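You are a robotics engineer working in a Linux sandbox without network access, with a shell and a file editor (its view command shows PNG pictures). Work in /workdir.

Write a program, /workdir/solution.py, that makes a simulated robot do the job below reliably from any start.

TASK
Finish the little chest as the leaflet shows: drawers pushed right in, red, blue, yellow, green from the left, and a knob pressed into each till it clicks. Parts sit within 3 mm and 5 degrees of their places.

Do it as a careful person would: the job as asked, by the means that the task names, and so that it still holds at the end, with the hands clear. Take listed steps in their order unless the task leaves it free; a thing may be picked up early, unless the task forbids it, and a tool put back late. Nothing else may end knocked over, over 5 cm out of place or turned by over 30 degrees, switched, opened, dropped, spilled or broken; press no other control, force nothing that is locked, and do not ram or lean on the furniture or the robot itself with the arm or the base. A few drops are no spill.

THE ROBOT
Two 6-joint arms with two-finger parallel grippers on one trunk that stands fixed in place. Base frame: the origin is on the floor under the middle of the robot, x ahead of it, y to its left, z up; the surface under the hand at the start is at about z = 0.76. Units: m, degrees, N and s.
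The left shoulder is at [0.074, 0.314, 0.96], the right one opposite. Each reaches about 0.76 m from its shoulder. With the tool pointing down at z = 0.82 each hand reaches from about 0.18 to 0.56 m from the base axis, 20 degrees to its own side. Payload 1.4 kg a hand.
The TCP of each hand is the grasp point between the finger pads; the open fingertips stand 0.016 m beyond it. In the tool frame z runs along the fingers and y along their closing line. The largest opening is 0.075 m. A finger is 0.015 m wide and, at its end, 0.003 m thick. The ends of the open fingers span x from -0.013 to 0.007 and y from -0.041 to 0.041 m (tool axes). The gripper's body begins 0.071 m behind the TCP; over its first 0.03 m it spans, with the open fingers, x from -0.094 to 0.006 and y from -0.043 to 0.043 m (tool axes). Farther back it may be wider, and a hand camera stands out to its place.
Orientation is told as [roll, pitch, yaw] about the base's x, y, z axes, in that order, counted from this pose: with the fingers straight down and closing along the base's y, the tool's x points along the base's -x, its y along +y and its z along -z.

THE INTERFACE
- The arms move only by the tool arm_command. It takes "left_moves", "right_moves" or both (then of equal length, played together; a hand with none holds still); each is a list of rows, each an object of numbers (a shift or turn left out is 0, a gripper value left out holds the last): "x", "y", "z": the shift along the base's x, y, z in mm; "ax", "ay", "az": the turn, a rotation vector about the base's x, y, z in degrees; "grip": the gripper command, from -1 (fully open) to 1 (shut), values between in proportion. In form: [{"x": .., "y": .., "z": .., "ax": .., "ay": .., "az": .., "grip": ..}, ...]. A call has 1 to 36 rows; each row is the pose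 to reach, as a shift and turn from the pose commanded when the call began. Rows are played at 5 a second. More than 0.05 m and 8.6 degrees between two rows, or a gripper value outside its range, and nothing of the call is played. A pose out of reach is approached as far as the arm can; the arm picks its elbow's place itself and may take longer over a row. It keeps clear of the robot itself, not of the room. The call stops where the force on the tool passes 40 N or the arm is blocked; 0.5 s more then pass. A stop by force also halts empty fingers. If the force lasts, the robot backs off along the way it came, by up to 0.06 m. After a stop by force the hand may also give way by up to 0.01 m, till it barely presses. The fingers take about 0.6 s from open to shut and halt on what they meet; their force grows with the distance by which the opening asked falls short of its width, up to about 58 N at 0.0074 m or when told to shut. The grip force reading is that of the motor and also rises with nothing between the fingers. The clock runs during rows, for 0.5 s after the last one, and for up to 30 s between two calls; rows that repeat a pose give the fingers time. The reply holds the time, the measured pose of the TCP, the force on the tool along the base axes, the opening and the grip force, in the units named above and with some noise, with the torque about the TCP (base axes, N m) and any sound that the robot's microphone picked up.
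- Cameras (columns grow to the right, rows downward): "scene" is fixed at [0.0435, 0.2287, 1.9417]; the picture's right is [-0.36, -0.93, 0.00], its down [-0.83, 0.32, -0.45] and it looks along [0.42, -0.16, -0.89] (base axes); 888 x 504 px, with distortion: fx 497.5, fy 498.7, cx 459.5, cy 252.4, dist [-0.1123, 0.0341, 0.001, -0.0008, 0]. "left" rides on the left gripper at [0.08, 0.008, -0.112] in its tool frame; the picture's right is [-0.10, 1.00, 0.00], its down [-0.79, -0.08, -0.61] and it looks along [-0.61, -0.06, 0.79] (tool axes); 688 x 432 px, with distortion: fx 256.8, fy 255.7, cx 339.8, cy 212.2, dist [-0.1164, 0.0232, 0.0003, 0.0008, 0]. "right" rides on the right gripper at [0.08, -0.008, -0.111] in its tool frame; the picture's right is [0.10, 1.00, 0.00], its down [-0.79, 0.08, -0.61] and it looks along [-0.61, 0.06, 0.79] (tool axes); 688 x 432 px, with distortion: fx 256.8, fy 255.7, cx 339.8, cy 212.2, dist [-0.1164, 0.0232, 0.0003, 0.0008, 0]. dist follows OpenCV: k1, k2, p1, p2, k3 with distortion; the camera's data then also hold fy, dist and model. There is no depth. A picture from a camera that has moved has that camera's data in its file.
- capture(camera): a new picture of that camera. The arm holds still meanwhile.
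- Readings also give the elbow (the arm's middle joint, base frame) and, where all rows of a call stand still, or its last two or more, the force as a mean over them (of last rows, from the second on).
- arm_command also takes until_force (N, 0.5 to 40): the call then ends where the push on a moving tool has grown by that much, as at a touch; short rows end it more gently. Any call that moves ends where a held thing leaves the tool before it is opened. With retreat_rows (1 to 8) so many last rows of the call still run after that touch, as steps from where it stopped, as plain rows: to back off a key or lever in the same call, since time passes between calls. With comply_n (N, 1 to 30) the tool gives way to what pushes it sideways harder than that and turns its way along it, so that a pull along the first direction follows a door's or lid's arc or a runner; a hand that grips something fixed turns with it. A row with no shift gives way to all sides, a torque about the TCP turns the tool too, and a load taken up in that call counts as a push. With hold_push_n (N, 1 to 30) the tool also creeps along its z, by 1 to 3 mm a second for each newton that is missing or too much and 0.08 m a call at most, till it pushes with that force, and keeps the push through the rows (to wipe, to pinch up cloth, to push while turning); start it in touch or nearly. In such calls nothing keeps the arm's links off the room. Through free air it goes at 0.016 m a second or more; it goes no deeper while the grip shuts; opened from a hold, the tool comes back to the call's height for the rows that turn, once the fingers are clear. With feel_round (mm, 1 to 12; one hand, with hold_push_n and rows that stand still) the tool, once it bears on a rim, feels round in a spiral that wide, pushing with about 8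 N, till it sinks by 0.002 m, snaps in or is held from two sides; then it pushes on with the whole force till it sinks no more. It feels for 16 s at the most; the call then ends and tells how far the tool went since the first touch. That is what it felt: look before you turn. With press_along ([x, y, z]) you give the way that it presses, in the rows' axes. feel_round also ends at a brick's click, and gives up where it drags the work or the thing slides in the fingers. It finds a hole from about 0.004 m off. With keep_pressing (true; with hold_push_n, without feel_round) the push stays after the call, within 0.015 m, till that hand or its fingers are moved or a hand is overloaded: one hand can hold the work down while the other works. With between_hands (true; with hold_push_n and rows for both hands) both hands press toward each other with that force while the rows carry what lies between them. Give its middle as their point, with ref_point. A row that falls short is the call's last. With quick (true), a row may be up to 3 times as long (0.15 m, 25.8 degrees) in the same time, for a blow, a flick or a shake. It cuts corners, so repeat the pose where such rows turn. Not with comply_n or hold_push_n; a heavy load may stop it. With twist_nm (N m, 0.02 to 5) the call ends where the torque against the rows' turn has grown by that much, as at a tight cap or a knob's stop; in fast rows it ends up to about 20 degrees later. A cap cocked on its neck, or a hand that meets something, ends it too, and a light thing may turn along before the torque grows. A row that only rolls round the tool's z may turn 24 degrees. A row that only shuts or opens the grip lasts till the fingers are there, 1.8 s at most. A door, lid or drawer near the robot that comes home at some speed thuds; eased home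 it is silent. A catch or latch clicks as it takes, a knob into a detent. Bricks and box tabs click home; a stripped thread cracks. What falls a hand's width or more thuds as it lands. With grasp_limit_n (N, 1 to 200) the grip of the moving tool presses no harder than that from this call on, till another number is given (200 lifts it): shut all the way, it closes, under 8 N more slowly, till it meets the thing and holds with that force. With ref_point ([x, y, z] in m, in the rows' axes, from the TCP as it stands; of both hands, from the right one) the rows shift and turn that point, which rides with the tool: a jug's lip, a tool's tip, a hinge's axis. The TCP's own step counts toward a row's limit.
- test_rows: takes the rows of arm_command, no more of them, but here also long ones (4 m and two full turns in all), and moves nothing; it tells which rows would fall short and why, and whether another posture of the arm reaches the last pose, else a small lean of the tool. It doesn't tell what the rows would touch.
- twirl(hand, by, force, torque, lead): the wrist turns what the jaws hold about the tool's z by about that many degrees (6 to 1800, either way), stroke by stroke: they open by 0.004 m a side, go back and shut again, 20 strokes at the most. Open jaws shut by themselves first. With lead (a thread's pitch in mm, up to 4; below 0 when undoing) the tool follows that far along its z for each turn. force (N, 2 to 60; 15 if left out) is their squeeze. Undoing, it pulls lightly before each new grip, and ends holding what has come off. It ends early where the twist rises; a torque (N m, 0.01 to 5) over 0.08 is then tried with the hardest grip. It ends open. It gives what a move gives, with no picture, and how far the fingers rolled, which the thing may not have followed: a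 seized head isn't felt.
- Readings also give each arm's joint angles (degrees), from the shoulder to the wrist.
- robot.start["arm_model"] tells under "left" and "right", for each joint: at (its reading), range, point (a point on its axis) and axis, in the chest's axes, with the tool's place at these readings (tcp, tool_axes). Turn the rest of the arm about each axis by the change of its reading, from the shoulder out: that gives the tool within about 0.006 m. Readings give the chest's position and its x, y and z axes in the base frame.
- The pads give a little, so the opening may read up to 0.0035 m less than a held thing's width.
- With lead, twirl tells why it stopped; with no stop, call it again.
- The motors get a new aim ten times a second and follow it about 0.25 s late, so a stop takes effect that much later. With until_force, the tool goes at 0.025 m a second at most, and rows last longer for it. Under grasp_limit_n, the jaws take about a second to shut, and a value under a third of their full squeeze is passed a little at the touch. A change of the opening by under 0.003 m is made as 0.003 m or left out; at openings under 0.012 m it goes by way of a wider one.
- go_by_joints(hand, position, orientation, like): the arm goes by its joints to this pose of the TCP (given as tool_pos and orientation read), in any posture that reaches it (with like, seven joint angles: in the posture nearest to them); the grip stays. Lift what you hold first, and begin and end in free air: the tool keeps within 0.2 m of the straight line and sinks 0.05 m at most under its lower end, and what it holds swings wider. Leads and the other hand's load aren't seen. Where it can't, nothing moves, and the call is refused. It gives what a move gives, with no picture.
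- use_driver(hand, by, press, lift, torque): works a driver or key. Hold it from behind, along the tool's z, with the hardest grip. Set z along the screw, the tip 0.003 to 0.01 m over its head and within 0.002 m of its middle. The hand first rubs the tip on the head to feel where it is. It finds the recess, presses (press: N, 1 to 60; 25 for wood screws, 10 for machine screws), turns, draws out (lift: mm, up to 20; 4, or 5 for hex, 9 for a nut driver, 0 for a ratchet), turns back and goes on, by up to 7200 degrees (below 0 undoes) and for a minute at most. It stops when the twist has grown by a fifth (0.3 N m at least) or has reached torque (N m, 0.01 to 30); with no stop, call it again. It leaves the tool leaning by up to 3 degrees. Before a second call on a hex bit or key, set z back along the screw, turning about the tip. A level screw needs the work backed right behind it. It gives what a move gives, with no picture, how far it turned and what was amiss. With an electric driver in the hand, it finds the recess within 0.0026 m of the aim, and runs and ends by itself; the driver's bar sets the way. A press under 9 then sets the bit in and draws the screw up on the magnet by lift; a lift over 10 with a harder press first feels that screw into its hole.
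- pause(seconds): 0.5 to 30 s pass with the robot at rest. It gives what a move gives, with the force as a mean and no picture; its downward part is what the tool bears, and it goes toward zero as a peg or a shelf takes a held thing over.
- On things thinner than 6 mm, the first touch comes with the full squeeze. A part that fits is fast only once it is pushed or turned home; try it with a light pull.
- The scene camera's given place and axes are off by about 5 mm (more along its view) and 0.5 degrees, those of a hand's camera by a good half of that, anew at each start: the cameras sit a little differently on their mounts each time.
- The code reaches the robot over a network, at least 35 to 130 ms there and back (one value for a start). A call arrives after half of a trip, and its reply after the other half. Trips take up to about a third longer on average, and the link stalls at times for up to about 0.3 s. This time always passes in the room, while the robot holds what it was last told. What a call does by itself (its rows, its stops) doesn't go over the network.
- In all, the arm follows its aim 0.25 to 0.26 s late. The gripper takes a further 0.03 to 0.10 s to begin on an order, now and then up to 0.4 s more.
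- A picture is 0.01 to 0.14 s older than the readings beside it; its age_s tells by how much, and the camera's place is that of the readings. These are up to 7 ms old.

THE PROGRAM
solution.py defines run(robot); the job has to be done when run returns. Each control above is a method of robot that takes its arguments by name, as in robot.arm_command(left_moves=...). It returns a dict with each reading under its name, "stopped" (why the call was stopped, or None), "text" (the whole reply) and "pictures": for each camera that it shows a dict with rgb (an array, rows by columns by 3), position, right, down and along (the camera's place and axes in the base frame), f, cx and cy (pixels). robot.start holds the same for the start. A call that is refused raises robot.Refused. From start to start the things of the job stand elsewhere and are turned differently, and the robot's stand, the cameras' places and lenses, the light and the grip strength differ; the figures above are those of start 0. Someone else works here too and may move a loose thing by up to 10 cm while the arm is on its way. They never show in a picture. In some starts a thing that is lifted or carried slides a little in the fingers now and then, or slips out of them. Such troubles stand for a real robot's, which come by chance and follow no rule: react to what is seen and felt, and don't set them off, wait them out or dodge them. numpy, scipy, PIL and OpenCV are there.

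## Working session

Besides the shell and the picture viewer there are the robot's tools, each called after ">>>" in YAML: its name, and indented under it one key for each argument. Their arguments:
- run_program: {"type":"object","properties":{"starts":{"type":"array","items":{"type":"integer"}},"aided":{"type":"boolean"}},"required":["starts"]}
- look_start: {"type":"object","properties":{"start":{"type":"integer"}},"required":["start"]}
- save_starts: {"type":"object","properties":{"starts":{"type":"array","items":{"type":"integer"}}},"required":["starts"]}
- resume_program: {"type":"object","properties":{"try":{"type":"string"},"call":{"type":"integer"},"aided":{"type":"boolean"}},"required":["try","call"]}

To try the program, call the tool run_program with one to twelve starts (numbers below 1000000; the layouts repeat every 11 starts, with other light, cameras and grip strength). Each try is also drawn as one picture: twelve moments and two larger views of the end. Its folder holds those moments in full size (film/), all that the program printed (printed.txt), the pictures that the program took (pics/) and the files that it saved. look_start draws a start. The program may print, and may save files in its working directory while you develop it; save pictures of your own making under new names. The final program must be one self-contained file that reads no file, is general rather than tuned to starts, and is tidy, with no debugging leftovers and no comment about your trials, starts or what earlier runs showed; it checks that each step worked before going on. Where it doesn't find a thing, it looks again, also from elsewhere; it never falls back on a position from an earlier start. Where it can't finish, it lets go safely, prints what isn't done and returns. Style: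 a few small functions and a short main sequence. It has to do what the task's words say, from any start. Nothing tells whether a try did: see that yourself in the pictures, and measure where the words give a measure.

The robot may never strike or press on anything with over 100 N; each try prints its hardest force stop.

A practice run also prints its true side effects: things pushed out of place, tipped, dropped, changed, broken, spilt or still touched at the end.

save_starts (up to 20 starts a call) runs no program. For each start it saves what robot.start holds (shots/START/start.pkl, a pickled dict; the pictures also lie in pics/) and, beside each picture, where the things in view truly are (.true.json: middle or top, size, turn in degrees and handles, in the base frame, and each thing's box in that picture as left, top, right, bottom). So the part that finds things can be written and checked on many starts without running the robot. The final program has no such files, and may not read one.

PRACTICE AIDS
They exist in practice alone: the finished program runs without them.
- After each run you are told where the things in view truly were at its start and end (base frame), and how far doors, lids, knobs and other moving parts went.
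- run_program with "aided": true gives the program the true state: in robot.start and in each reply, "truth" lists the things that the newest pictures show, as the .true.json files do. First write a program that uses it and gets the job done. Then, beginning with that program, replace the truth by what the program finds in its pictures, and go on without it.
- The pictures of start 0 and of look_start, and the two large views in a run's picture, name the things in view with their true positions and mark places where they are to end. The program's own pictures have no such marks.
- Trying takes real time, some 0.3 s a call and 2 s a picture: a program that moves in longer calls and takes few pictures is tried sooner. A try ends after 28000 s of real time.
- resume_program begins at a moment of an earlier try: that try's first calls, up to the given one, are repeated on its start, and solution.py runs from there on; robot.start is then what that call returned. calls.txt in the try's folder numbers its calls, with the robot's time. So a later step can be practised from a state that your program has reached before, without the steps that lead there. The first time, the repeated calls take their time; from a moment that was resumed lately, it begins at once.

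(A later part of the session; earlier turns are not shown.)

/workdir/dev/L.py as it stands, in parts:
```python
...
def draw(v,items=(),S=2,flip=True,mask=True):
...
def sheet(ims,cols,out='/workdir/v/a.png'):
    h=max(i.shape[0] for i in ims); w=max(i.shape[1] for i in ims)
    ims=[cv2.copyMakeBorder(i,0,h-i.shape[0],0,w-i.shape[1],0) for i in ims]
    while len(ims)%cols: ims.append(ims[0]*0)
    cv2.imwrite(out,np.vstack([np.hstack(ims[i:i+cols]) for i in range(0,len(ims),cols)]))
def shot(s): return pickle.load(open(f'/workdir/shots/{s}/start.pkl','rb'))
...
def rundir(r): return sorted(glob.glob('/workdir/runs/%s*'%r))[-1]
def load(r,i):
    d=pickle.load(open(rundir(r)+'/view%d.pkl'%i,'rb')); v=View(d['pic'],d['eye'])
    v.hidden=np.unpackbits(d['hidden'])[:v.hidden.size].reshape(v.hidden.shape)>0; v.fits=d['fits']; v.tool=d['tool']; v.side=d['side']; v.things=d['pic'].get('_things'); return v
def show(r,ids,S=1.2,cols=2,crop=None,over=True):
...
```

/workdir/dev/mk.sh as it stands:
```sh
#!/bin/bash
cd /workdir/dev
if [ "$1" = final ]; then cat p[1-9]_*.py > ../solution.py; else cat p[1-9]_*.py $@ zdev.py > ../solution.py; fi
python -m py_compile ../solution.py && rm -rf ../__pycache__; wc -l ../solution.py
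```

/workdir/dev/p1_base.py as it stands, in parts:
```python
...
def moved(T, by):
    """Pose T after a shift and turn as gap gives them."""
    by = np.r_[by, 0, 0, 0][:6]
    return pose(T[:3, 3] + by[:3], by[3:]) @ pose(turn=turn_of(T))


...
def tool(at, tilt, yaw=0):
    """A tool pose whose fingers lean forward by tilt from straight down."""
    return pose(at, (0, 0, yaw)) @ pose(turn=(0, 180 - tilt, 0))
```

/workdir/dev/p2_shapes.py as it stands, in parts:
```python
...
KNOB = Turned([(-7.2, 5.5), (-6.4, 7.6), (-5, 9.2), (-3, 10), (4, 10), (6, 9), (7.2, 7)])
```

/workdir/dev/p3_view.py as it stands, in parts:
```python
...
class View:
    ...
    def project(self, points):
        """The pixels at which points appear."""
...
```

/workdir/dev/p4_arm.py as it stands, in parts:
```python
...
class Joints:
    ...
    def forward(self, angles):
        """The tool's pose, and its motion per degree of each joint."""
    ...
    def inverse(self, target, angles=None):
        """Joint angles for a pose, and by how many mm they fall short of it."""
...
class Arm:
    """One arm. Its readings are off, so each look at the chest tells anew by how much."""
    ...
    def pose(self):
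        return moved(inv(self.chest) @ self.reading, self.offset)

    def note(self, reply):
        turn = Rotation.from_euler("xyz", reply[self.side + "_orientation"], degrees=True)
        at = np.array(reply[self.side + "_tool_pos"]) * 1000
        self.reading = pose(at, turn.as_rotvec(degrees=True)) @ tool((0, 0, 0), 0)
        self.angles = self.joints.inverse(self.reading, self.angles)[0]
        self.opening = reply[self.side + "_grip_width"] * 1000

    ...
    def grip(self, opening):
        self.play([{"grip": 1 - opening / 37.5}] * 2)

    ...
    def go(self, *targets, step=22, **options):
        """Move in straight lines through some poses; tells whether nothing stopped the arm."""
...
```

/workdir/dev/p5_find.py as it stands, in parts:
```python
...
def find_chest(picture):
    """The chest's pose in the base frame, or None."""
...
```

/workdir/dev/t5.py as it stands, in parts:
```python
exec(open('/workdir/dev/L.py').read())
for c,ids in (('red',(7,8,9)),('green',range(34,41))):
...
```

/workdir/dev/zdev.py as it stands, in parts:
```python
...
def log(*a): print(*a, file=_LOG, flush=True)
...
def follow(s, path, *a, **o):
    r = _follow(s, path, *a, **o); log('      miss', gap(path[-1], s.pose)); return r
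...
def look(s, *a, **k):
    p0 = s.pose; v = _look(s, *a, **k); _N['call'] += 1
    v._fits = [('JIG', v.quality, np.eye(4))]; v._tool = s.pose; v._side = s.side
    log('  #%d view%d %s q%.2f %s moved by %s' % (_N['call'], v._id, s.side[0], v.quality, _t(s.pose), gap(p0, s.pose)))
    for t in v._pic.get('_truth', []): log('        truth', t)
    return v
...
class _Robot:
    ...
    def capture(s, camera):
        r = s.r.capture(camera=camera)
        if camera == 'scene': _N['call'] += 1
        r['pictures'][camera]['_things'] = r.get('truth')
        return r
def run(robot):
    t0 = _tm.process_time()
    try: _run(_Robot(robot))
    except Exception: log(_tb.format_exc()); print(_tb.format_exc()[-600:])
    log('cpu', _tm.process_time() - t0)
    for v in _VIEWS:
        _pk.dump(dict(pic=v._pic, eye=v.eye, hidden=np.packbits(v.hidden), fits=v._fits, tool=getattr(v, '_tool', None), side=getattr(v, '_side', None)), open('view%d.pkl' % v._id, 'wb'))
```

```bash
cd /workdir; R=$(ls -d runs/* | tail -1); grep -E "^(<|!)" $R/log.txt | cut -c1-120; sed -n '/> take_knob/,$p' $R/log.txt | grep -v "see_held_knob" | head -70 | cut -c1-420
```

```text
< survey View
< survey View
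< take_drawer [   5.7   -0.9    2.0 | -0.3 -147.2  -0.0]
< insert_drawer -41.38
< push_drawer (0.44, [   0.6   91.8   39.0 | -0.0  -0.1   0.0])
< take_drawer [   4.2   -0.1    0.5 | -0.0 -147.7  -0.6]
< insert_drawer -43.81
< push_drawer (0.39, [   1.1   31.1   39.0 |  0.0  -0.1  -0.1])
< take_drawer [   6.3    1.9    0.0 |  0.1 -146.8  -0.1]
< insert_drawer -44.09
< push_drawer (0.52, [   2.0  -31.0   39.0 |  0.0  -0.1   0.1])
< take_drawer [   3.2   -0.9    1.4 | -0.1 -147.7  -0.0]
< insert_drawer -38.78
< push_drawer (0.47, [   2.0  -92.4   38.8 |  0.0  -0.1   0.1])
< take_knob [  -2.5    0.0   10.6 |  0.1 -130.1  -0.1]
< press_knob (0.74, [  -2.8   90.1   40.6 | -0.0   0.0  -0.0])
< take_knob [  -3.7   -1.1    9.9 | -0.1 -130.2   0.1]
< press_knob (0.13, [ -23.6   30.8   37.8 | -0.0   0.0  -0.0])
< take_knob [  -3.5   -0.1    9.7 |  0.3 -130.4  -0.3]
< press_knob (0.20, [ -17.9  -30.7   38.9 |  0.0  -0.0   0.0])
< take_knob [  -3.4   -0.2    8.9 |  0.6 -130.2  -0.3]
< press_knob (0.83, [  -4.4  -90.3   39.4 |  0.0   0.0   0.0])
> take_knob (left, [  51.5  210.0   31.5 |  0.0   0.0   0.0])
  #105 t172 l n9 [  21.4  210.2   36.8 | -0.3 -50.1   0.1] w36.0 F[-2.8 -0.2 -0.1]   
      miss [ 1.9  0.2  0.3 -0.2 -0.1 -0.2]
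  #106 view42 l q0.85 [  20.3  210.1   37.0 | -0.4 -50.3  -0.1] moved by [-1.1 -0.2  0.1 -0.1 -0.2 -0.3]
    = fit_knob (0.72, [  51.2  209.1   31.9 | -0.0   0.0   0.0])
  #107 t174 l n4 [  40.7  208.0   36.7 | -0.5 -50.3   0.3] w36.0 F[-3.   0.6 -0.2]   
      miss [-0.6 -1.  -0.1 -0.3 -0.3 -0.1]
  #108 view43 l q0.77 [  40.9  207.5   36.3 | -0.4 -50.4   0.2] moved by [ 0.2 -0.5 -0.4  0.1 -0.1 -0. ]
    = fit_knob (0.87, [  50.7  208.5   31.8 | -0.0  -0.0   0.0])
  #109 t176 l n2 [  41.3  208.7   36.6 |  0.0 -49.9   0.1] w18.5 F[-3.2  0.1  1.4]   
  #110 view44 l q0.84 [  41.3  208.6   36.5 | -0.0 -49.9   0.1] moved by [ 0.  -0.1 -0.1 -0.  -0.1 -0.1]
    = fit_knob (0.82, [  50.9  208.5   31.6 | -0.0  -0.1  -0.1])
  #111 t179 l n7 [  16.7  209.1   33.9 |  0.2 -49.6  -0.0] w18.5 F[ 1.7  0.4 -1.2]   
      miss [ 0.4  0.5 -2.6  0.1  0.3  0.1]
  #112 view45 l q0.79 [  17.1  211.1   33.5 |  0.2 -49.5   0.2] moved by [ 0.4  1.9 -0.4 -0.   0.   0.2]
    = fit_knob (0.93, [  26.8  211.1   28.5 |  0.1   0.3   0.2])
< take_knob [  -2.5    0.0   10.6 |  0.1 -130.1  -0.1]
> press_knob (left, red, [  -2.5    0.0   10.6 |  0.1 -130.1  -0.1])
  #113 t182 l n12 [ -58.3   92.8   46.0 | -0.2 -50.6   0.1] w18.5 F[-1.3  0.8  1.4]   
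      miss [ 1.4  1.1  1.7 -0.1 -0.7 -0.2]
  #114 view46 l q0.83 [ -60.0   91.2   45.1 | -1.2 -49.9   0.9] moved by [-1.7 -1.6 -0.9 -0.7  0.6  0. ]
    = fit_knob (0.99, [ -50.2   91.2   40.1 | -0.8  -0.1  -0.1])
  #115 t185 l n5 [ -41.4   89.6   43.1 | -0.1 -49.6   0.2] w18.2 F[-2.6  2.9  0.6]   
      miss [-1.2 -2.1 -1.3 -0.1  0.3  0. ]
  #116 view47 l q0.79 [ -41.9   88.3   42.7 | -0.1 -49.6   0.0] moved by [-0.5 -1.3 -0.4  0.   0.  -0.1]
    = fit_knob (0.98, [ -32.2   88.4   37.6 | -0.1   0.3  -0.1])
tip miss [ 9.8  3.4  1.8  0.1 -0.3  0.1]
  #117 t186 l n3 [ -35.9   93.2   44.5 | -0.1 -49.8   0.4] w18.2 F[-1.6  0.5  0.4]   
      miss [-0.8  1.6  0.1 -0.1  0.1  0.2]
  #118 view48 l q0.79 [ -36.0   92.7   44.6 |  0.0 -49.8   0.2] moved by [-0.1 -0.5  0.1  0.1  0.  -0.1]
    = fit_knob (0.93, [ -26.3   92.9   39.5 | -0.0   0.1   0.1])
tip miss [ 3.9 -1.1 -0.2  0.  -0.1 -0.1]
  #119 t198 l n3 [   8.1   94.6   46.0 |  4.5 -45.6  -7.1] w18.2 F[-10.6   0.5   3.9] {'hold_push_n': 25, 'feel_round': 4, 'press_along': [0.9999525259518032, -0.009744015733186314, -0.0]}  the left tool went since the first touch: [0.031, 0.0016, 0.0007] / heard: snap
  #120 view49 l q0.38 [  -0.8   89.6   44.7 |  5.0 -44.5  -8.6] moved by [-8.9 -5.  -1.4  0.5  1.  -1.1]
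    = fit_knob (0.94, [   8.2   89.4   38.9 |  3.8   5.1  -5.0])
tip miss [-30.4   4.4   2.5  -3.8  -5.1   5. ]
  #121 t200 l n2 [   7.5   91.2   49.2 |  3.7 -45.8  -6.9] w40.3 F[-7.6  0.8  1.9]   
  #122 t201 l n3 [  -1.1   92.6   66.5 |  1.2 -52.3  -2.0] w40.3 F[ 3.3 -2.5 -2.5]   
      miss [26.4  1.4 17.3 -2.1 -6.4  3. ]
  #123 view50 l q0.46 [  -5.2   95.1   67.9 |  1.3 -52.9  -0.6] moved by [-4.1  2.4  1.4  0.  -0.6  1.5]
    = fit_knob (0.74, [  -2.8   90.1   40.6 | -0.0   0.0  -0.0])
< press_knob (0.74, [  -2.8   90.1   40.6 | -0.0   0.0  -0.0])
  #124 t205 l n13 [ -70.1  271.5   80.6 | -0.5 -40.4   0.6] w40.3 F[ 1.2 -0.7  0.6]   
      miss [-0.1 -3.5  0.6 -0.4 -0.4  0.3]
  #125 view51 l q0.51 [ -81.3  275.1   79.4 | -0.9 -41.0   2.6] moved by [-11.2   3.6  -1.2  -0.2  -0.6   1.7]
> take_knob (left, [  51.5  275.0   31.5 |  0.0   0.0   0.0])
  #126 t208 l n9 [  21.4  273.9   37.5 |  0.2 -49.8   0.1] w36.2 F[-3.1  0.1 -0.3]   
      miss [ 1.9 -1.1  1.   0.1  0.2  0.3]
  #127 view52 l q0.62 [   8.0  275.7   39.5 |  0.7 -50.7   1.1] moved by [-13.5   1.8   2.    0.3  -0.8   1.3]
    = fit_knob (0.15, [  51.4  275.2   30.7 |  0.0  -0.0  -0.0])
  #128 t210 l n6 [  39.7  277.0   34.9 |  0.0 -49.9   0.1] w36.2 F[-4.8  0.2  0.8]   
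      miss [-1.8  1.8 -0.7  0.   0.1  0.1]
  #129 view53 l q0.70 [  37.4  278.6   34.9 |  0.6 -50.2   0.2] moved by [-2.3  1.6 -0.1  0.3 -0.2  0.6]
    = fit_knob (0.13, [  51.5  275.2   31.2 | -0.0  -0.0  -0.0])
  #130 t212 l n3 [  40.2  273.5   36.9 | -0.4 -50.1   0.0] w36.2 F[-1.2  0.2  0.5]   
      miss [-1.2 -1.7  0.7 -0.3 -0.1 -0.3]
  #131 view54 l q0.75 [  41.6  275.2   36.9 | -0.3 -49.8   0.2] moved by [ 1.4  1.7 -0.   0.1  0.3  0.3]
    = fit_knob (0.10, [  51.5  274.4   33.5 | -0.0  -0.0   0.0])
  #132 t214 l n2 [  41.5  275.5   37.2 | -0.1 -49.8  -0.0] w0.0 F[-1.6 -0.2  0.2]   
  #133 view55 l q0.76 [  41.1  275.2   37.2 |  0.0 -49.8   0.2] moved by [-0.5 -0.4  0.   0.1  0.   0.4]
    = fit_knob (0, [  51.0  274.1   33.6 |  0.1   0.0   0.4])
  #134 t216 l n7 [  14.1  276.6   34.1 |  0.2 -48.8   0.4] w0.0 F[ 3.5  0.9 -1.3]   
      miss [-2.   1.5 -3.1  0.1  1.   0.2]
  #135 view56 l q0.78 [  13.4  274.4   34.0 |  0.1 -48.6   0.8] moved by [-0.7 -2.2 -0.2 -0.   0.2  0.4]
    = fit_knob (0, [  23.3  273.5   30.1 |  0.1   1.2   1.0])
< take_knob [  -3.7   -1.1    9.9 | -0.1 -130.2   0.1]
> press_knob (left, blue, [  -3.7   -1.1    9.9 | -0.1 -130.2   0.1])
  #136 t221 l n18 [ -58.9   31.6   45.8 | -0.0 -50.3  -0.0] w0.0 F[-1.7  2.5  0.6]   
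      miss [ 1.1 -0.1  2.9  0.  -0.5  0. ]
  #137 view57 l q0.70 [ -42.9   23.9   44.4 | -1.9 -49.6   1.0] moved by [16.  -7.7 -1.4 -1.2  0.6 -0.4]
```

```bash
cd /workdir/dev; python -c "
exec(open('L.py').read())
show('008',[48,49,50,51,52,57],1.25,2,over=False)"
```

```text
(no output)
```

View /workdir/v/a.png

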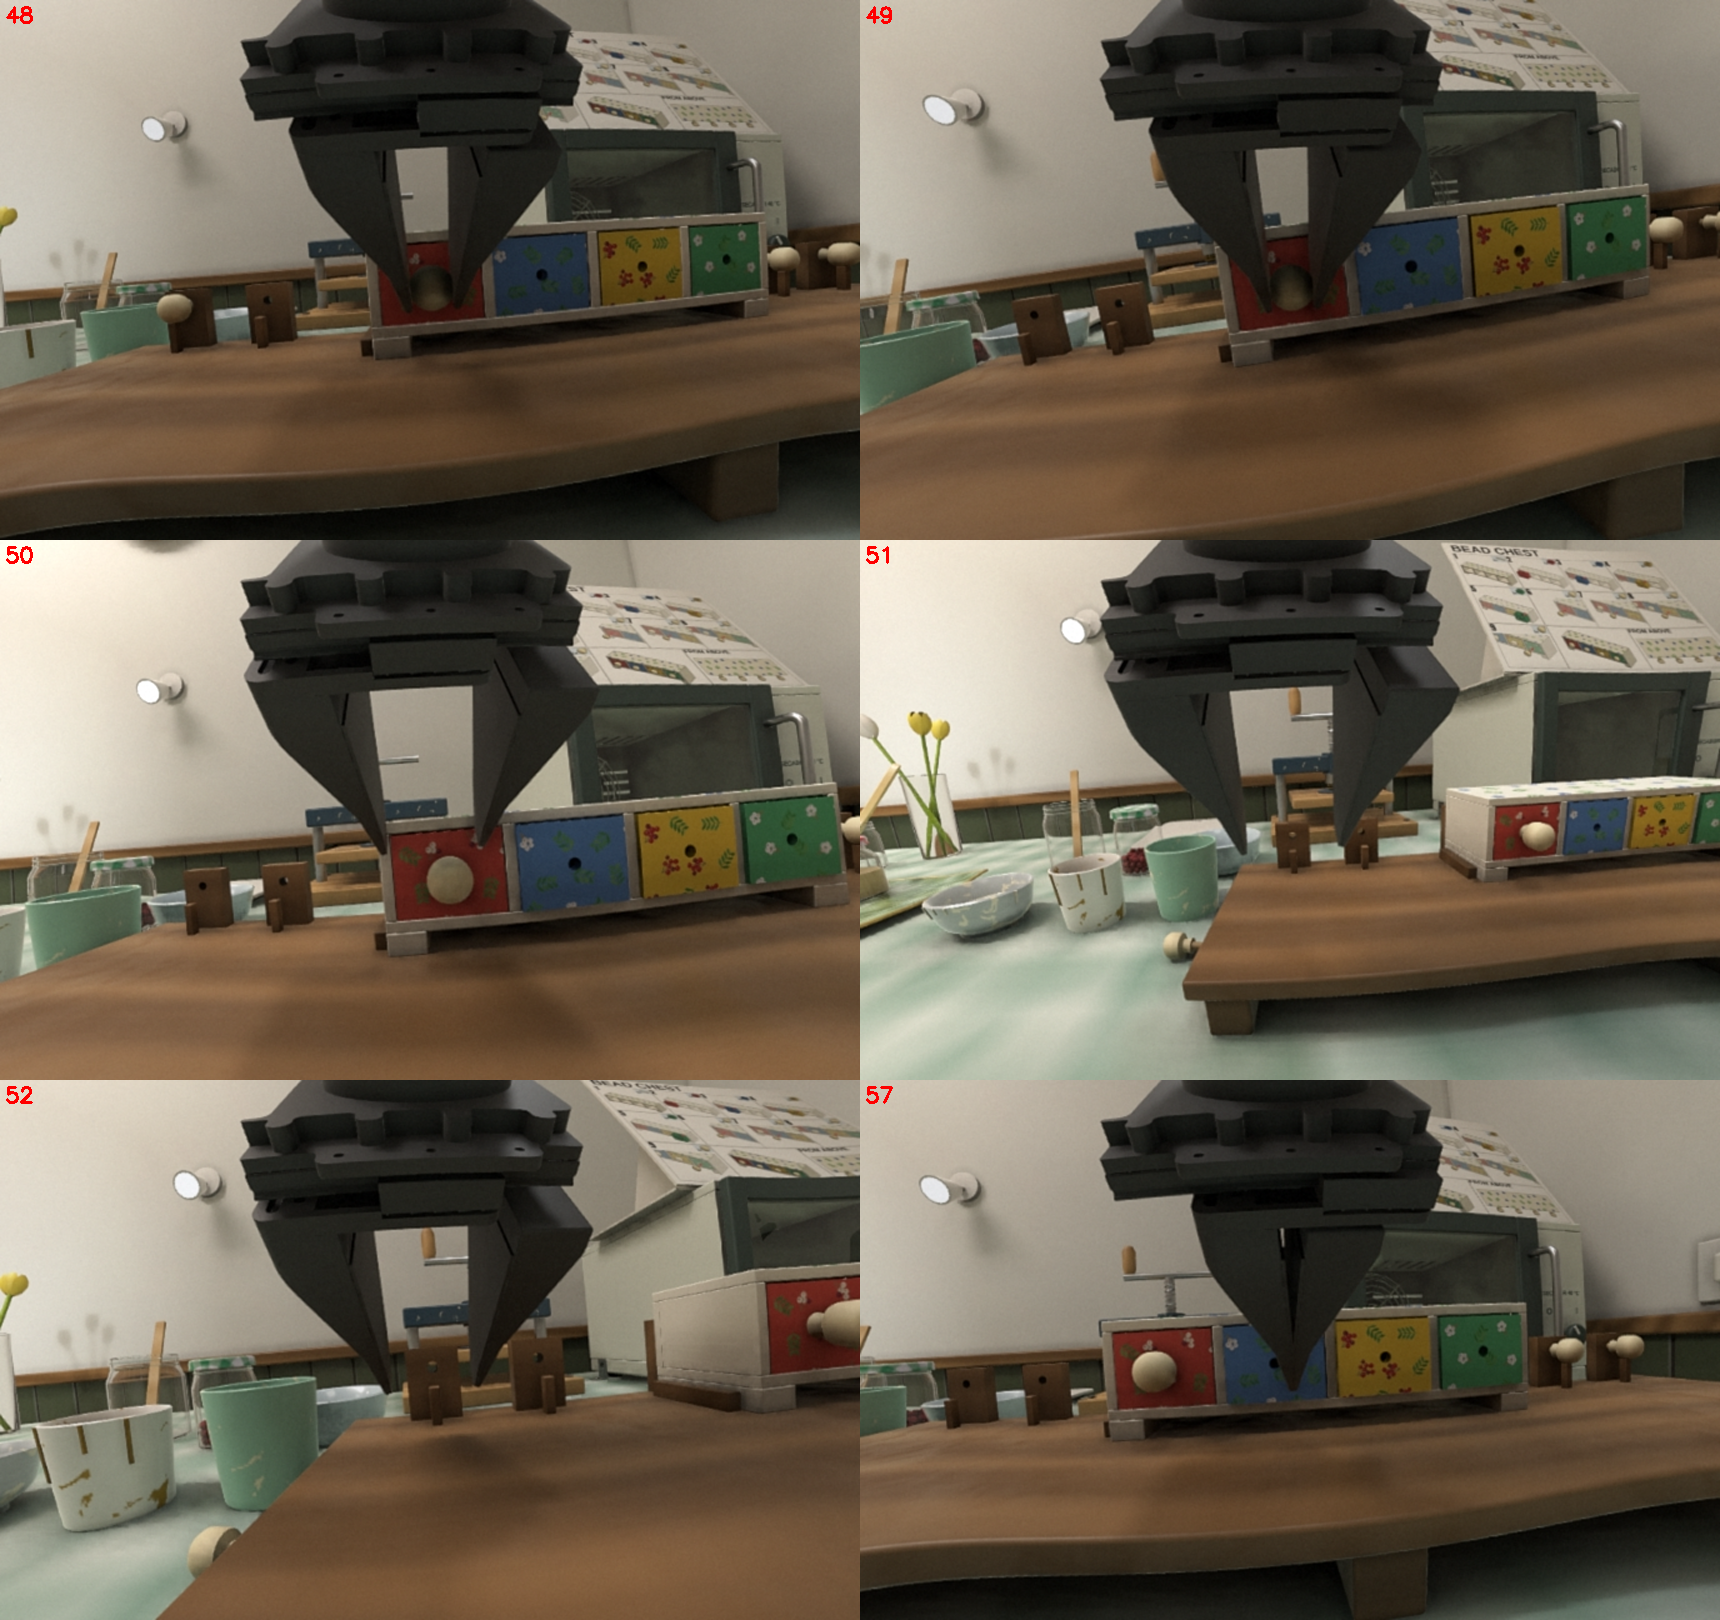

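```bash
cd /workdir; grep -E "feel_round|tip miss" runs/008_start7/log.txt | sed 's/{.*}//' | cut -c1-260 | tail -16; sed -n 116,120p runs/008_start7/calls.txt
cd dev; cat >> zdev.py <<'EOF'
def revive(robot, path):
    class R: pass
    r = R(); r.start = _pk.load(open(path, 'rb'))
    arms = [Arm(r, side) for side in ("left", "right")]
    chest = find_chest(r.start["pictures"]["scene"])
    now = robot.pause(seconds=0.5)
    for arm in arms:
        arm.robot, arm.chest = robot, chest
        arm.angles = np.delete(now[arm.side + '_joint angles'], 2); arm.note(now)
    return arms
EOF
sed -i "s/^    t0 = _tm.process_time()/    t0 = _tm.process_time(); _pk.dump(robot.start, open('start.pkl', 'wb'))/" zdev.py
cat > x1.py <<'EOF'


def run(robot):
    L, R = revive(robot, '/workdir/shots/7/start.pkl')
    L.look(); L.look(); p0 = L.pose; off0 = L.offset.copy()
    R.look()
    for k in range(1, 17):
        L.follow([moved(p0, (2 * k - 1, 0, 0)), moved(p0, (2 * k, 0, 0))] + [moved(p0, (2 * k, 0, 0))] * 3, touching=True)
        log('torque', L._r['left_ft_torque'])
        if k % 2 == 0:
            keep = L.offset.copy(); L.look(); log('offset', L.offset - off0); L.offset = keep
    L.grip(40)
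    L.go(moved(L.pose, (-35, 0, 0))); L.look()
EOF
./mk.sh x1.py
```

```text
tip miss [10.5  2.6  5.1  0.2  0.1  0.4]
tip miss [1.8 0.4 4.  0.1 0.3 0.1]
tip miss [ 3.7 -1.1  5.6 -0.3 -0.4 -0.1]
tip miss [ 3.5 -0.4  5.6 -0.3 -0.  -0.2]
tip miss [2.1 1.2 2.9 0.  0.1 0.3]
  #148 t245 l n3 [ -15.0    3.8   50.0 |  5.3 -43.5  -6.3] w0.0 F[-4.7  0.3 -0.8]   the left tool went since the first touch: [-0.0016, -0.0249, -0.0187]
tip miss [-14.8  26.6  15.9  -4.3  -6.6   2.3]
tip miss [ 9.5 -4.4  0.1 -0.2  0.4 -0.2]
tip miss [ 5.1  1.2  0.   0.1 -0.2  0.2]
tip miss [ 2.5  0.2 -0.7  0.  -0.2 -0.1]
  #174 t301 r n3 [  -6.6  -33.4   43.8 | -4.7 -36.8   8.0] w18.2 F[-12.1  -1.7  -0.3]   the right tool went since the first touch: [0.0171, -0.0015, 0.0016]
tip miss [ -4.4  -4.7   7.1   3.9 -13.   -4. ]
tip miss [ 6.  -4.8 -2.2 -0.1  0.7 -0.2]
tip miss [ 3.9  0.7 -0.7 -0.2 -0.2 -0.3]
  #197 t339 r n3 [   6.5  -94.3   42.1 | -4.1 -42.1   5.1] w18.5 F[-13.1  -2.7   2.5]   the right tool went since the first touch: [0.0245, -0.0002, 0.0004] / heard: snap
tip miss [-28.5  -7.1   4.8   3.1  -7.6  -2.6]
116 184.8 s capture
117 186.4 s arm_command
118 186.4 s capture
119 198.1 s arm_command
120 198.1 s capture
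777 ../solution.py
```

>>> resume_program:
  try: "008_start7"
  call: 117

```text
start 7: the program ran to its end; ended at 227 s after 31 calls; force stops 0; side effects: none; picture: runs/009_start7/film.png
truly, at the start (base frame, m): red drawer middle [0.418, -0.22, 0.821], turned -90.0 degrees; blue drawer middle [0.418, -0.305, 0.821], turned -90.0 degrees; yellow drawer middle [0.418, 0.18, 0.821], turned -90.0 degrees; green drawer middle [0.418, 0.265, 0.821], turned -90.0 degrees; drawer knob middle [0.518, 0.255, 0.832], turned -90.0 degrees; drawer knob middle [0.518, 0.19, 0.832], turned -90.0 degrees; drawer knob middle [0.518, -0.23, 0.832], turned -90.0 degrees; drawer knob middle [0.518, -0.295, 0.832], turned -90.0 degrees; mixing cup middle [0.582, 0.358, 0.795], turned -90.0 degrees; paint cup middle [0.57, 0.45, 0.79], turned -90.0 degrees; drying box door middle [0.651, -0.226, 0.887], turned to 0.0 degrees (shut 0.0, open 110.0); drying box knob middle [0.644, -0.404, 0.84], turned to -35.0 degrees (shut -35.0, open 35.0); chest work board middle [0.455, -0.02, 0.805], turned -90.0 degrees; small chest middle [0.495, -0.02, 0.834], turned -90.0 degrees; bead bowl middle [0.7, 0.34, 0.783], turned -90.0 degrees; glue bowl middle [0.57, 0.565, 0.78], turned -90.0 degrees
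truly, at the end (base frame, m): red drawer middle [0.493, 0.072, 0.839], turned -90.0 degrees; blue drawer middle [0.493, 0.011, 0.839], turned -90.0 degrees; yellow drawer middle [0.493, -0.051, 0.839], turned -90.0 degrees; green drawer middle [0.493, -0.112, 0.839], turned -90.0 degrees; drawer knob middle [0.518, 0.254, 0.832], turned -84.0 degrees; drawer knob middle [0.453, 0.072, 0.839], turned -90.0 degrees; drawer knob middle [0.518, -0.231, 0.831], turned -83.0 degrees; drawer knob middle [0.518, -0.296, 0.831], turned -83.0 degrees; chest work board middle [0.455, -0.02, 0.805], turned -90.0 degrees; small chest middle [0.496, -0.02, 0.834], turned -90.0 degrees; drying box plug middle [0.57, -0.598, 0.92], turned -180.0 degrees; drying box knob middle [0.644, -0.404, 0.84], turned to -35.0 degrees (shut -35.0, open 35.0); drying box cord middle [0.622, -0.54, 0.791]; mixing cup middle [0.582, 0.358, 0.795], turned -90.0 degrees; drying box door middle [0.651, -0.226, 0.887], turned to 0.0 degrees (shut 0.0, open 110.0); bead bowl middle [0.7, 0.34, 0.783], turned -90.0 degrees
truly, parts that move: drying box door turns from 0 (shut) to 110 (open) degrees: 0 at the start, 0 to 0 on the way, 0 at the end; drying box knob turns from -35 (shut) to 35 (open) degrees: -35 at the start, -35 to -35 on the way, -35 at the end
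```

```bash
cd /workdir; R=$(ls -d runs/* | tail -1); echo $R; grep -v "miss\|torque" $R/log.txt | cut -c1-200
```

```text
runs/009_start7
    = find_chest [ 467.7  -20.0  804.8 |  0.0   0.0  -0.6]
  #1 view3 l q0.80 [ -35.6   92.7   44.7 | -0.0 -49.8   0.3] moved by [ 5.  -4.3 11.2 -2.5 -0.1 -0.1]
  #2 view4 l q0.81 [ -35.6   92.7   44.8 | -0.0 -49.8   0.3] moved by [ 0. -0.  0.  0.  0.  0.]
  #3 view5 r q0.91 [ -93.0 -392.3  146.9 |  3.9 -19.4  -1.6] moved by [ 5.4  3.2  4.2 -0.6  1.8  1.9]
  #4 t196 l n5 [ -32.7   93.8   43.5 |  0.2 -49.7  -0.2] w18.2 F[-2.3  1.7 -0.1]   
  #5 t198 l n5 [ -30.0   93.1   44.6 | -0.1 -49.5  -0.4] w18.2 F[-2.   0.6  0.8]   
  #6 view6 l q0.80 [ -29.8   92.5   44.4 | -0.1 -49.6  -0.4] moved by [ 0.2 -0.5 -0.2 -0.  -0.1 -0. ]
offset [ 0.  -0.1 -0.1  0.  -0.  -0. ]
  #7 t200 l n5 [ -28.4   92.1   44.3 | -0.3 -49.4  -0.3] w18.2 F[-2.6  1.7  1. ]   
  #8 t202 l n5 [ -27.4   92.0   44.3 | -0.2 -49.6  -0.2] w18.2 F[-1.8  0.4  0.9]   
  #9 view7 l q0.80 [ -27.1   91.6   44.1 | -0.2 -49.6  -0.2] moved by [ 0.3 -0.4 -0.2 -0.   0.1 -0. ]
offset [ 0.2 -0.3 -0.1 -0.   0.  -0. ]
  #10 t204 l n5 [ -24.5   91.8   44.1 | -0.2 -49.6  -0.1] w18.2 F[-2.9  0.3  1.2]   
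  #11 t205 l n5 [ -24.3   92.1   44.1 |  0.2 -49.6  -0.7] w18.2 F[-3.1  1.4  1.3]   
  #12 view8 l q0.79 [ -24.2   91.7   44.1 |  0.3 -49.6  -0.8] moved by [ 0.1 -0.4 -0.1  0.  -0.  -0. ]
offset [ 0.1 -0.3 -0.   0.  -0.1 -0. ]
  #13 t208 l n5 [ -24.1   92.2   44.3 |  1.1 -49.1  -1.5] w18.2 F[-5.4  1.3  2.9]   
  #14 t209 l n5 [ -23.9   92.3   44.5 |  1.3 -49.0  -1.9] w18.2 F[-6.1  0.6  3.6]   
  #15 view9 l q0.79 [ -23.9   91.8   44.3 |  1.4 -49.1  -2.1] moved by [-0.1 -0.5 -0.2  0.1 -0.  -0.1]
offset [-0.3 -0.4 -0.   0.1 -0.  -0.1]
  #16 t211 l n5 [ -23.8   92.3   44.7 |  1.6 -48.5  -2.4] w18.2 F[-7.8  1.3  3.2]   
  #17 t213 l n5 [ -23.6   92.2   45.0 |  2.1 -48.1  -2.6] w18.2 F[-8.3  2.2  5. ]   
  #18 view10 l q0.79 [ -23.7   91.6   44.8 |  2.3 -48.1  -2.9] moved by [-0.1 -0.6 -0.2  0.1 -0.  -0.1]
offset [-0.4 -0.3 -0.1  0.1  0.  -0.1]
  #19 t215 l n5 [ -22.4   92.5   45.5 |  2.4 -47.9  -3.1] w18.2 F[-9.2  1.1  6.7]   heard: snap
  #20 t217 l n5 [ -22.2   92.4   45.4 |  2.5 -48.0  -3.0] w18.2 F[-11.    3.3   7.2]   
  #21 view11 l q0.79 [ -22.8   91.8   45.1 |  2.6 -48.1  -3.2] moved by [-0.6 -0.7 -0.3  0.1 -0.  -0.1]
offset [-0.6 -0.5 -0.3  0.1 -0.1 -0.1]
  #22 t219 l n5 [ -22.1   92.4   45.4 |  2.7 -47.9  -3.3] w18.2 F[-13.7   3.9   7.7]   
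  #23 t220 l n5 [ -21.9   92.4   45.3 |  2.8 -47.8  -3.3] w18.2 F[-15.7   4.1   8.4]   
  #24 view12 l q0.79 [ -22.7   91.6   45.1 |  2.9 -47.8  -3.5] moved by [-0.8 -0.8 -0.2  0.1 -0.1 -0.2]
offset [-0.9 -0.6 -0.3  0.1 -0.  -0.1]
  #25 t222 l n5 [ -22.0   92.3   45.3 |  3.0 -47.4  -3.6] w18.2 F[-15.    3.    9.8]   
  #26 t224 l n5 [ -21.5   92.5   45.3 |  3.3 -47.1  -3.9] w18.2 F[-15.7   3.3   9.5]   
  #27 view13 l q0.80 [ -22.6   91.5   45.2 |  3.4 -47.1  -4.1] moved by [-1.1 -0.9 -0.1  0.1 -0.  -0. ]
offset [-1.5 -1.1 -0.   0.2  0.  -0. ]
  #28 t226 l n2 [ -22.3   91.2   47.4 |  3.1 -47.4  -3.9] w40.3 F[ 0.2 -0.7  1.5]   left hand out of reach, approached as far as the arm can: row 1 (row 1: the arm can't take that pose from this postu
  #29 t227 l n3 [ -52.1   90.7   44.9 |  6.0 -44.3  -7.5] w40.3 F[ 3.7 -2.2 -0.9]   
  #30 view14 l q0.81 [ -51.1   91.8   43.7 |  6.1 -44.4  -7.2] moved by [ 0.9  1.1 -1.2  0.1 -0.   0.5]
cpu 11.401185121000001
```

```bash
cd /workdir/dev; sed -n '/> take_knob (right/,/< press_knob/p' ../runs/008_start7/log.txt | grep -v "see_held\|  miss" | sed 's/{.*}//' | cut -c1-130 | head -36
```

```text
> take_knob (right, [  51.5 -275.0   31.5 |  0.0   0.0   0.0])
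  #156 t260 r n10 [  17.3 -274.8   34.1 | -0.2 -50.0  -0.2] w36.0 F[-3.1  1.3  0.3]   
  #157 view66 r q0.76 [  16.2 -266.8   31.5 | -0.9 -49.9  -0.1] moved by [-1.1  8.  -2.7 -0.4  0.1 -0.4]
    = fit_knob (0.79, [  51.4 -276.6   31.7 | -0.0   0.0   0.0])
  #158 t262 r n5 [  41.9 -277.7   37.6 |  0.3 -49.9  -0.3] w36.0 F[-3.   0.3  0.8]   
  #159 view67 r q0.83 [  42.5 -275.3   37.9 |  0.2 -49.7  -0.5] moved by [ 0.6  2.3  0.2 -0.   0.2 -0.2]
    = fit_knob (0.74, [  50.9 -277.3   31.4 |  0.0  -0.0  -0.0])
  #160 t264 r n3 [  40.6 -277.1   35.8 |  0.1 -49.7   0.1] w36.0 F[-0.3 -0.5  1.1]   
  #161 view68 r q0.78 [  40.6 -277.9   36.0 |  0.1 -49.6  -0.0] moved by [ 0.  -0.8  0.2 -0.   0.1 -0.1]
    = fit_knob (0.81, [  50.3 -277.2   31.4 |  0.0  -0.0  -0.0])
  #162 t266 r n2 [  40.5 -277.7   35.7 |  0.2 -49.6   0.2] w19.0 F[1.5 0.6 0.5]   
  #163 view69 r q0.77 [  40.3 -277.7   36.1 |  0.2 -49.6   0.0] moved by [-0.2  0.   0.4 -0.  -0.  -0.1]
    = fit_knob (0.68, [  50.1 -277.8   32.1 | -0.0  -0.0  -0.1])
  #164 t268 r n7 [  14.9 -278.0   32.7 |  0.1 -49.3   0.1] w19.0 F[ 3.1  1.  -0.8]   
  #165 view70 r q0.76 [  14.8 -280.0   32.9 |  0.2 -49.1  -0.0] moved by [-0.1 -2.1  0.2  0.1  0.1 -0.1]
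    = fit_knob (0.82, [  24.4 -280.1   29.3 | -0.0   0.4  -0.2])
< take_knob [  -3.5   -0.1    9.7 |  0.3 -130.4  -0.3]
> press_knob (right, yellow, [  -3.5   -0.1    9.7 |  0.3 -130.4  -0.3])
  #166 t273 r n18 [ -58.9  -30.5   45.6 |  0.1 -49.8   0.4] w18.7 F[-1.3 -2.1  0.2]   
  #167 view71 r q0.81 [ -69.9  -42.7   46.8 | -2.3 -51.4   2.9] moved by [-11.  -12.2   1.2  -1.5  -1.7   0.7]
    = fit_knob (0.91, [ -60.4  -42.8   43.5 | -1.5  -1.9   0.8])
  #168 t275 r n7 [ -38.3  -29.7   43.1 |  0.2 -50.0   0.0] w18.7 F[-2.5 -2.3 -0.5]   
  #169 view72 r q0.81 [ -41.2  -26.1   42.7 |  0.5 -49.9   0.1] moved by [-2.9  3.7 -0.4  0.2  0.1  0.3]
    = fit_knob (0.91, [ -31.9  -26.2   39.1 |  0.2  -0.4   0.2])
tip miss [ 9.5 -4.4  0.1 -0.2  0.4 -0.2]
  #170 t277 r n3 [ -36.8  -32.2   42.6 | -0.0 -49.5   0.2] w18.7 F[-3.  -2.2  0.7]   
  #171 view73 r q0.80 [ -36.4  -31.5   43.0 |  0.1 -49.3   0.1] moved by [ 0.4  0.6  0.4  0.   0.2 -0.1]
    = fit_knob (0.82, [ -27.5  -31.8   39.4 | -0.1   0.2  -0.2])
tip miss [ 5.1  1.2  0.   0.1 -0.2  0.2]
  #172 t279 r n3 [ -33.5  -30.4   43.4 |  0.1 -49.4   0.3] w18.7 F[-2.1 -1.5  0.8]   
  #173 view74 r q0.78 [ -33.6  -30.6   43.8 |  0.2 -49.3   0.2] moved by [-0.1 -0.2  0.5  0.   0.1  0. ]
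    = fit_knob (0.79, [ -24.9  -30.8   40.1 | -0.0   0.2   0.1])
tip miss [ 2.5  0.2 -0.7  0.  -0.2 -0.1]
  #174 t301 r n3 [  -6.6  -33.4   43.8 | -4.7 -36.8   8.0] w18.2 F[-12.1  -1.7  -0.3]   the right tool went since the first touch:
  #175 view75 r q0.66 [ -24.8  -27.4   43.1 | -4.0 -36.4   7.0] moved by [-18.3   5.9  -0.8   0.5   0.5  -0.5]
    = fit_knob (0.85, [ -17.4  -27.3   37.4 | -3.9  13.0   4.0])
```

```bash
cd /workdir/dev; python -c "
exec(open('L.py').read())
ims=[]
for i in (42,43,45,48,66,68,69,74,75,76):
    v=load('008',i); v.rgb=cv2.convertScaleAbs(v.rgb,alpha=1.7)
    f=[(KNOB,T) for n,q,T in v.fits if n=='KNOB']
    c=v.project(f[0][1][:3,3]); c=(v.size-1-c)*6
    im=draw(v,f,6,mask=False); x,y=c.astype(int); im=im[y-200:y+200,x-170:x+170].copy(); cv2.putText(im,str(i),(5,22),0,.7,(0,0,255),2); ims.append(im)
sheet(ims,5)"
```

```text
(no output)
```

View /workdir/v/a.png

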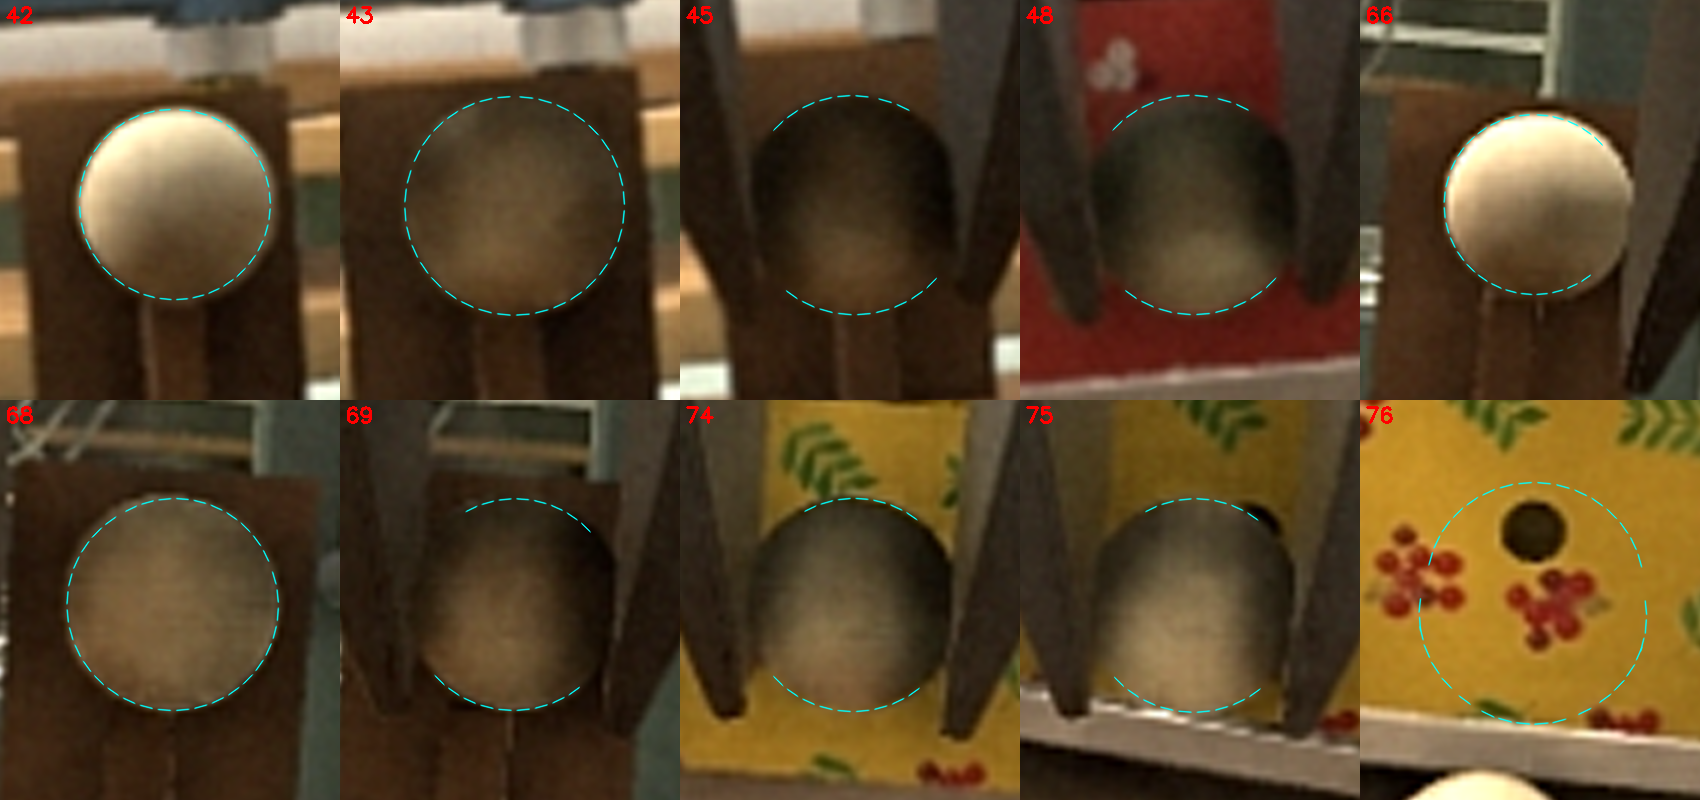

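```bash
cd /workdir/dev; grep -A8 "> take_knob (right, \[  51.5 -210" ../runs/008_start7/log.txt | grep "fit_knob\|  #.* t" | cut -c1-100; cat > /workdir/solution.py <<'EOF'
def run(robot):
    for k in range(10):
        robot.pause(seconds=30); robot.pause(seconds=30)
        r = robot.capture(camera="scene")
        print(60 * k + 60, [(t["centre"][1], t["centre"][2], t["yaw"], t["tilt"]) for t in r["truth"] if t["name"] == "drawer knob"])
EOF
```

```text
  #181 t312 r n9 [  19.3 -212.0   36.3 | -0.4 -49.9   0.0] w36.2 F[-3.7 -0.5  0.9]   
    = fit_knob (0.63, [  51.4 -211.1   31.3 | -0.0  -0.0  -0.0])
  #183 t314 r n4 [  41.3 -209.8   35.6 | -0.0 -49.9  -0.3] w36.2 F[-3.   0.6  0.9]   
    = fit_knob (0.62, [  51.1 -211.7   30.6 | -0.0  -0.0  -0.0])
```

>>> run_program:
  starts: [0]
  aided: true

```text
start 0: the program ran to its end; ended at 613 s after 30 calls; force stops 0; side effects: none; picture: runs/010_start0/film.png
truly, at the start (base frame, m): red drawer middle [0.418, -0.12, 0.821], turned -90.0 degrees; blue drawer middle [0.418, -0.205, 0.821], turned -90.0 degrees; yellow drawer middle [0.418, 0.28, 0.821], turned -90.0 degrees; green drawer middle [0.418, 0.365, 0.821], turned -90.0 degrees; drawer knob middle [0.518, 0.355, 0.832], turned -90.0 degrees; drawer knob middle [0.518, 0.29, 0.832], turned -90.0 degrees; drawer knob middle [0.518, -0.13, 0.832], turned -90.0 degrees; drawer knob middle [0.518, -0.195, 0.832], turned -90.0 degrees; drying box knob middle [0.644, -0.304, 0.84], turned to -35.0 degrees (shut -35.0, open 35.0); drying box plug middle [0.57, -0.498, 0.92], turned -180.0 degrees; drying box cord middle [0.622, -0.44, 0.791]; paint cup middle [0.57, 0.55, 0.79], turned -90.0 degrees; drying box door middle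 [0.651, -0.126, 0.887], turned to 0.0 degrees (shut 0.0, open 110.0); 34 mm flat brush middle [0.328, 0.852, 0.774], turned -155.0 degrees; glue bowl middle [0.57, 0.665, 0.78], turned -90.0 degrees; mixing cup middle [0.582, 0.458, 0.795], turned -90.0 degrees
truly, at the end (base frame, m): red drawer middle [0.418, -0.12, 0.821], turned -90.0 degrees; blue drawer middle [0.418, -0.205, 0.821], turned -90.0 degrees; yellow drawer middle [0.418, 0.28, 0.821], turned -90.0 degrees; green drawer middle [0.418, 0.365, 0.821], turned -90.0 degrees; drawer knob middle [0.518, 0.355, 0.832], turned -90.0 degrees; drawer knob middle [0.518, 0.29, 0.832], turned -90.0 degrees; drawer knob middle [0.518, -0.13, 0.832], turned -90.0 degrees; drawer knob middle [0.518, -0.195, 0.832], turned -90.0 degrees; drying box knob middle [0.644, -0.304, 0.84], turned to -35.0 degrees (shut -35.0, open 35.0); drying box plug middle [0.57, -0.498, 0.92], turned -180.0 degrees; drying box cord middle [0.622, -0.44, 0.791]; paint cup middle [0.57, 0.55, 0.79], turned -90.0 degrees; drying box door middle [0.651, -0.126, 0.887], turned to 0.0 degrees (shut 0.0, open 110.0); 34 mm flat brush middle [0.328, 0.852, 0.774], turned -155.0 degrees; glue bowl middle [0.57, 0.665, 0.78], turned -90.0 degrees; mixing cup middle [0.582, 0.458, 0.795], turned -90.0 degrees
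truly, parts that move: drying box knob turns from -35 (shut) to 35 (open) degrees: -35 at the start, -35 to -35 on the way, -35 at the end; drying box door turns from 0 (shut) to 110 (open) degrees: 0 at the start, 0 to 0 on the way, 0 at the end
60 [(0.355, 0.832, -90.0, 90), (0.29, 0.832, -90.0, 90), (-0.13, 0.832, -90.0, 90), (-0.195, 0.832, -90.0, 90)]
120 [(0.355, 0.832, -90.0, 90), (0.29, 0.832, -90.0, 90), (-0.13, 0.832, -90.0, 90), (-0.195, 0.832, -90.0, 90)]
180 [(0.355, 0.832, -90.0, 90), (0.29, 0.832, -90.0, 90), (-0.13, 0.832, -90.0, 90), (-0.195, 0.832, -90.0, 90)]
240 [(0.355, 0.832, -90.0, 90), (0.29, 0.832, -90.0, 90), (-0.13, 0.832, -90.0, 90), (-0.195, 0.832, -90.0, 90)]
300 [(0.355, 0.832, -90.0, 90), (0.29, 0.832, -90.0, 90), (-0.13, 0.832, -90.0, 90), (-0.195, 0.832, -90.0, 90)]
360 [(0.355, 0.832, -90.0, 90), (0.29, 0.832, -90.0, 90), (-0.13, 0.832, -90.0, 90), (-0.195, 0.832, -90.0, 90)]
420 [(0.355, 0.832, -90.0, 90), (0.29, 0.832, -90.0, 90), (-0.13, 0.832, -90.0, 90), (-0.195, 0.832, -90.0, 90)]
480 [(0.355, 0.832, -90.0, 90), (0.29, 0.832, -90.0, 90), (-0.13, 0.832, -90.0, 90), (-0.195, 0.832, -90.0, 90)]
540 [(0.355, 0.832, -90.0, 90), (0.29, 0.832, -90.0, 90), (-0.13, 0.832, -90.0, 90), (-0.195, 0.832, -90.0, 90)]
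600 [(0.355, 0.832, -90.0, 90), (0.29, 0.832, -90.0, 90), (-0.13, 0.832, -90.0, 90), (-0.195, 0.832, -90.0, 90)]
```

```bash
cd /workdir/dev; cat > t6.py <<'EOF'
exec(open('/workdir/dev/L.py').read())
import re
class R: pass
r=R(); r.start=shot(7); a=Arm(r,'left')
L=open(rundir('009')+'/log.txt').read().split('\n'); num=lambda s:np.array(re.findall(r'-?\d+\.?\d*',s),float)
q=a.joints.inverse(pose((467.7,-20,800))@tool((-24,92,44),50))[0]; J=a.joints.forward(q)[1]
Jr=np.r_[J[:3]/np.radians(1)/1000,J[3:]]
np.set_printoptions(precision=2)
for i,l in enumerate(L):
    if ' n5 ' in l:
        F=num(l[l.index('F['):l.index(']',l.index('F['))]); m=num(L[i+1]); T=num(L[i+2])
        print(F,'tau',-Jr.T@np.r_[F,T],'dq',-np.linalg.solve(J,m))
EOF
python t6.py
```

```text
[-2.3  1.7 -0.1] tau [ 0.18 -0.41 -1.09 -0.61 -0.13  0.06] dq [ 0.21 -0.19 -0.09  0.38  0.16  0.46]
[-2.   0.6  0.8] tau [-0.2   0.11 -0.44 -0.28 -0.03  0.02] dq [ 0.4  -0.06  0.11  0.19  0.84  0.82]
[-2.6  1.7  1. ] tau [ 0.05  0.08 -0.78 -0.46 -0.13  0.08] dq [ 0.35 -0.1   0.13  0.19  1.03  0.69]
[-1.8  0.4  0.9] tau [-0.25  0.19 -0.31 -0.21  0.02  0.  ] dq [ 0.12 -0.02 -0.09  0.33  0.59  0.49]
[-2.9  0.3  1.2] tau [-0.53  0.32 -0.4  -0.22  0.06 -0.04] dq [ 0.16 -0.22  0.15  0.26  0.55  0.44]
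[-3.1  1.4  1.3] tau [-0.15  0.23 -0.71 -0.42 -0.1   0.03] dq [ 0.02  0.02 -0.13  0.16  0.53  0.7 ]
[-5.4  1.3  2.9] tau [-0.66  0.73 -0.79 -0.52 -0.05 -0.01] dq [-0.14  0.15  0.16 -0.92  0.51  0.8 ]
[-6.1  0.6  3.6] tau [-1.06  1.07 -0.55 -0.39 -0.02 -0.03] dq [-0.3   0.41 -0.08 -1.08  0.47  0.91]
[-7.8  1.3  3.2] tau [-1.24  0.71 -1.3  -0.78  0.08  0.  ] dq [-0.4   0.63 -0.04 -1.78  0.6   0.92]
[-8.3  2.2  5. ] tau [-1.01  1.32 -1.1  -0.77 -0.1   0.06] dq [-0.61  0.76  0.22 -2.8   0.4   0.65]
[-9.2  1.1  6.7] tau [-1.62  2.13 -0.48 -0.47  0.01 -0.03] dq [-0.62  0.94  0.25 -3.2   0.51  0.83]
[-11.    3.3   7.2] tau [-1.16  2.05 -1.28 -0.91 -0.24  0.04] dq [-0.88  1.12 -0.08 -3.12  0.16  0.64]
[-13.7   3.9   7.7] tau [-1.54  2.03 -1.95 -1.27 -0.23  0.07] dq [-1.03  1.34 -0.25 -3.43  0.16  0.56]
[-15.7   4.1   8.4] tau [-1.88  2.16 -2.31 -1.48 -0.19  0.04] dq [-1.23  1.51 -0.42 -3.68 -0.06  0.32]
[-15.    3.    9.8] tau [-2.11  2.9  -1.41 -1.05 -0.14 -0.05] dq [-1.4   1.73 -0.51 -4.17 -0.01  0.32]
[-15.7   3.3   9.5] tau [-2.13  2.56 -1.9  -1.37 -0.11 -0.01] dq [-1.48  1.89 -0.53 -4.64  0.1   0.4 ]
```

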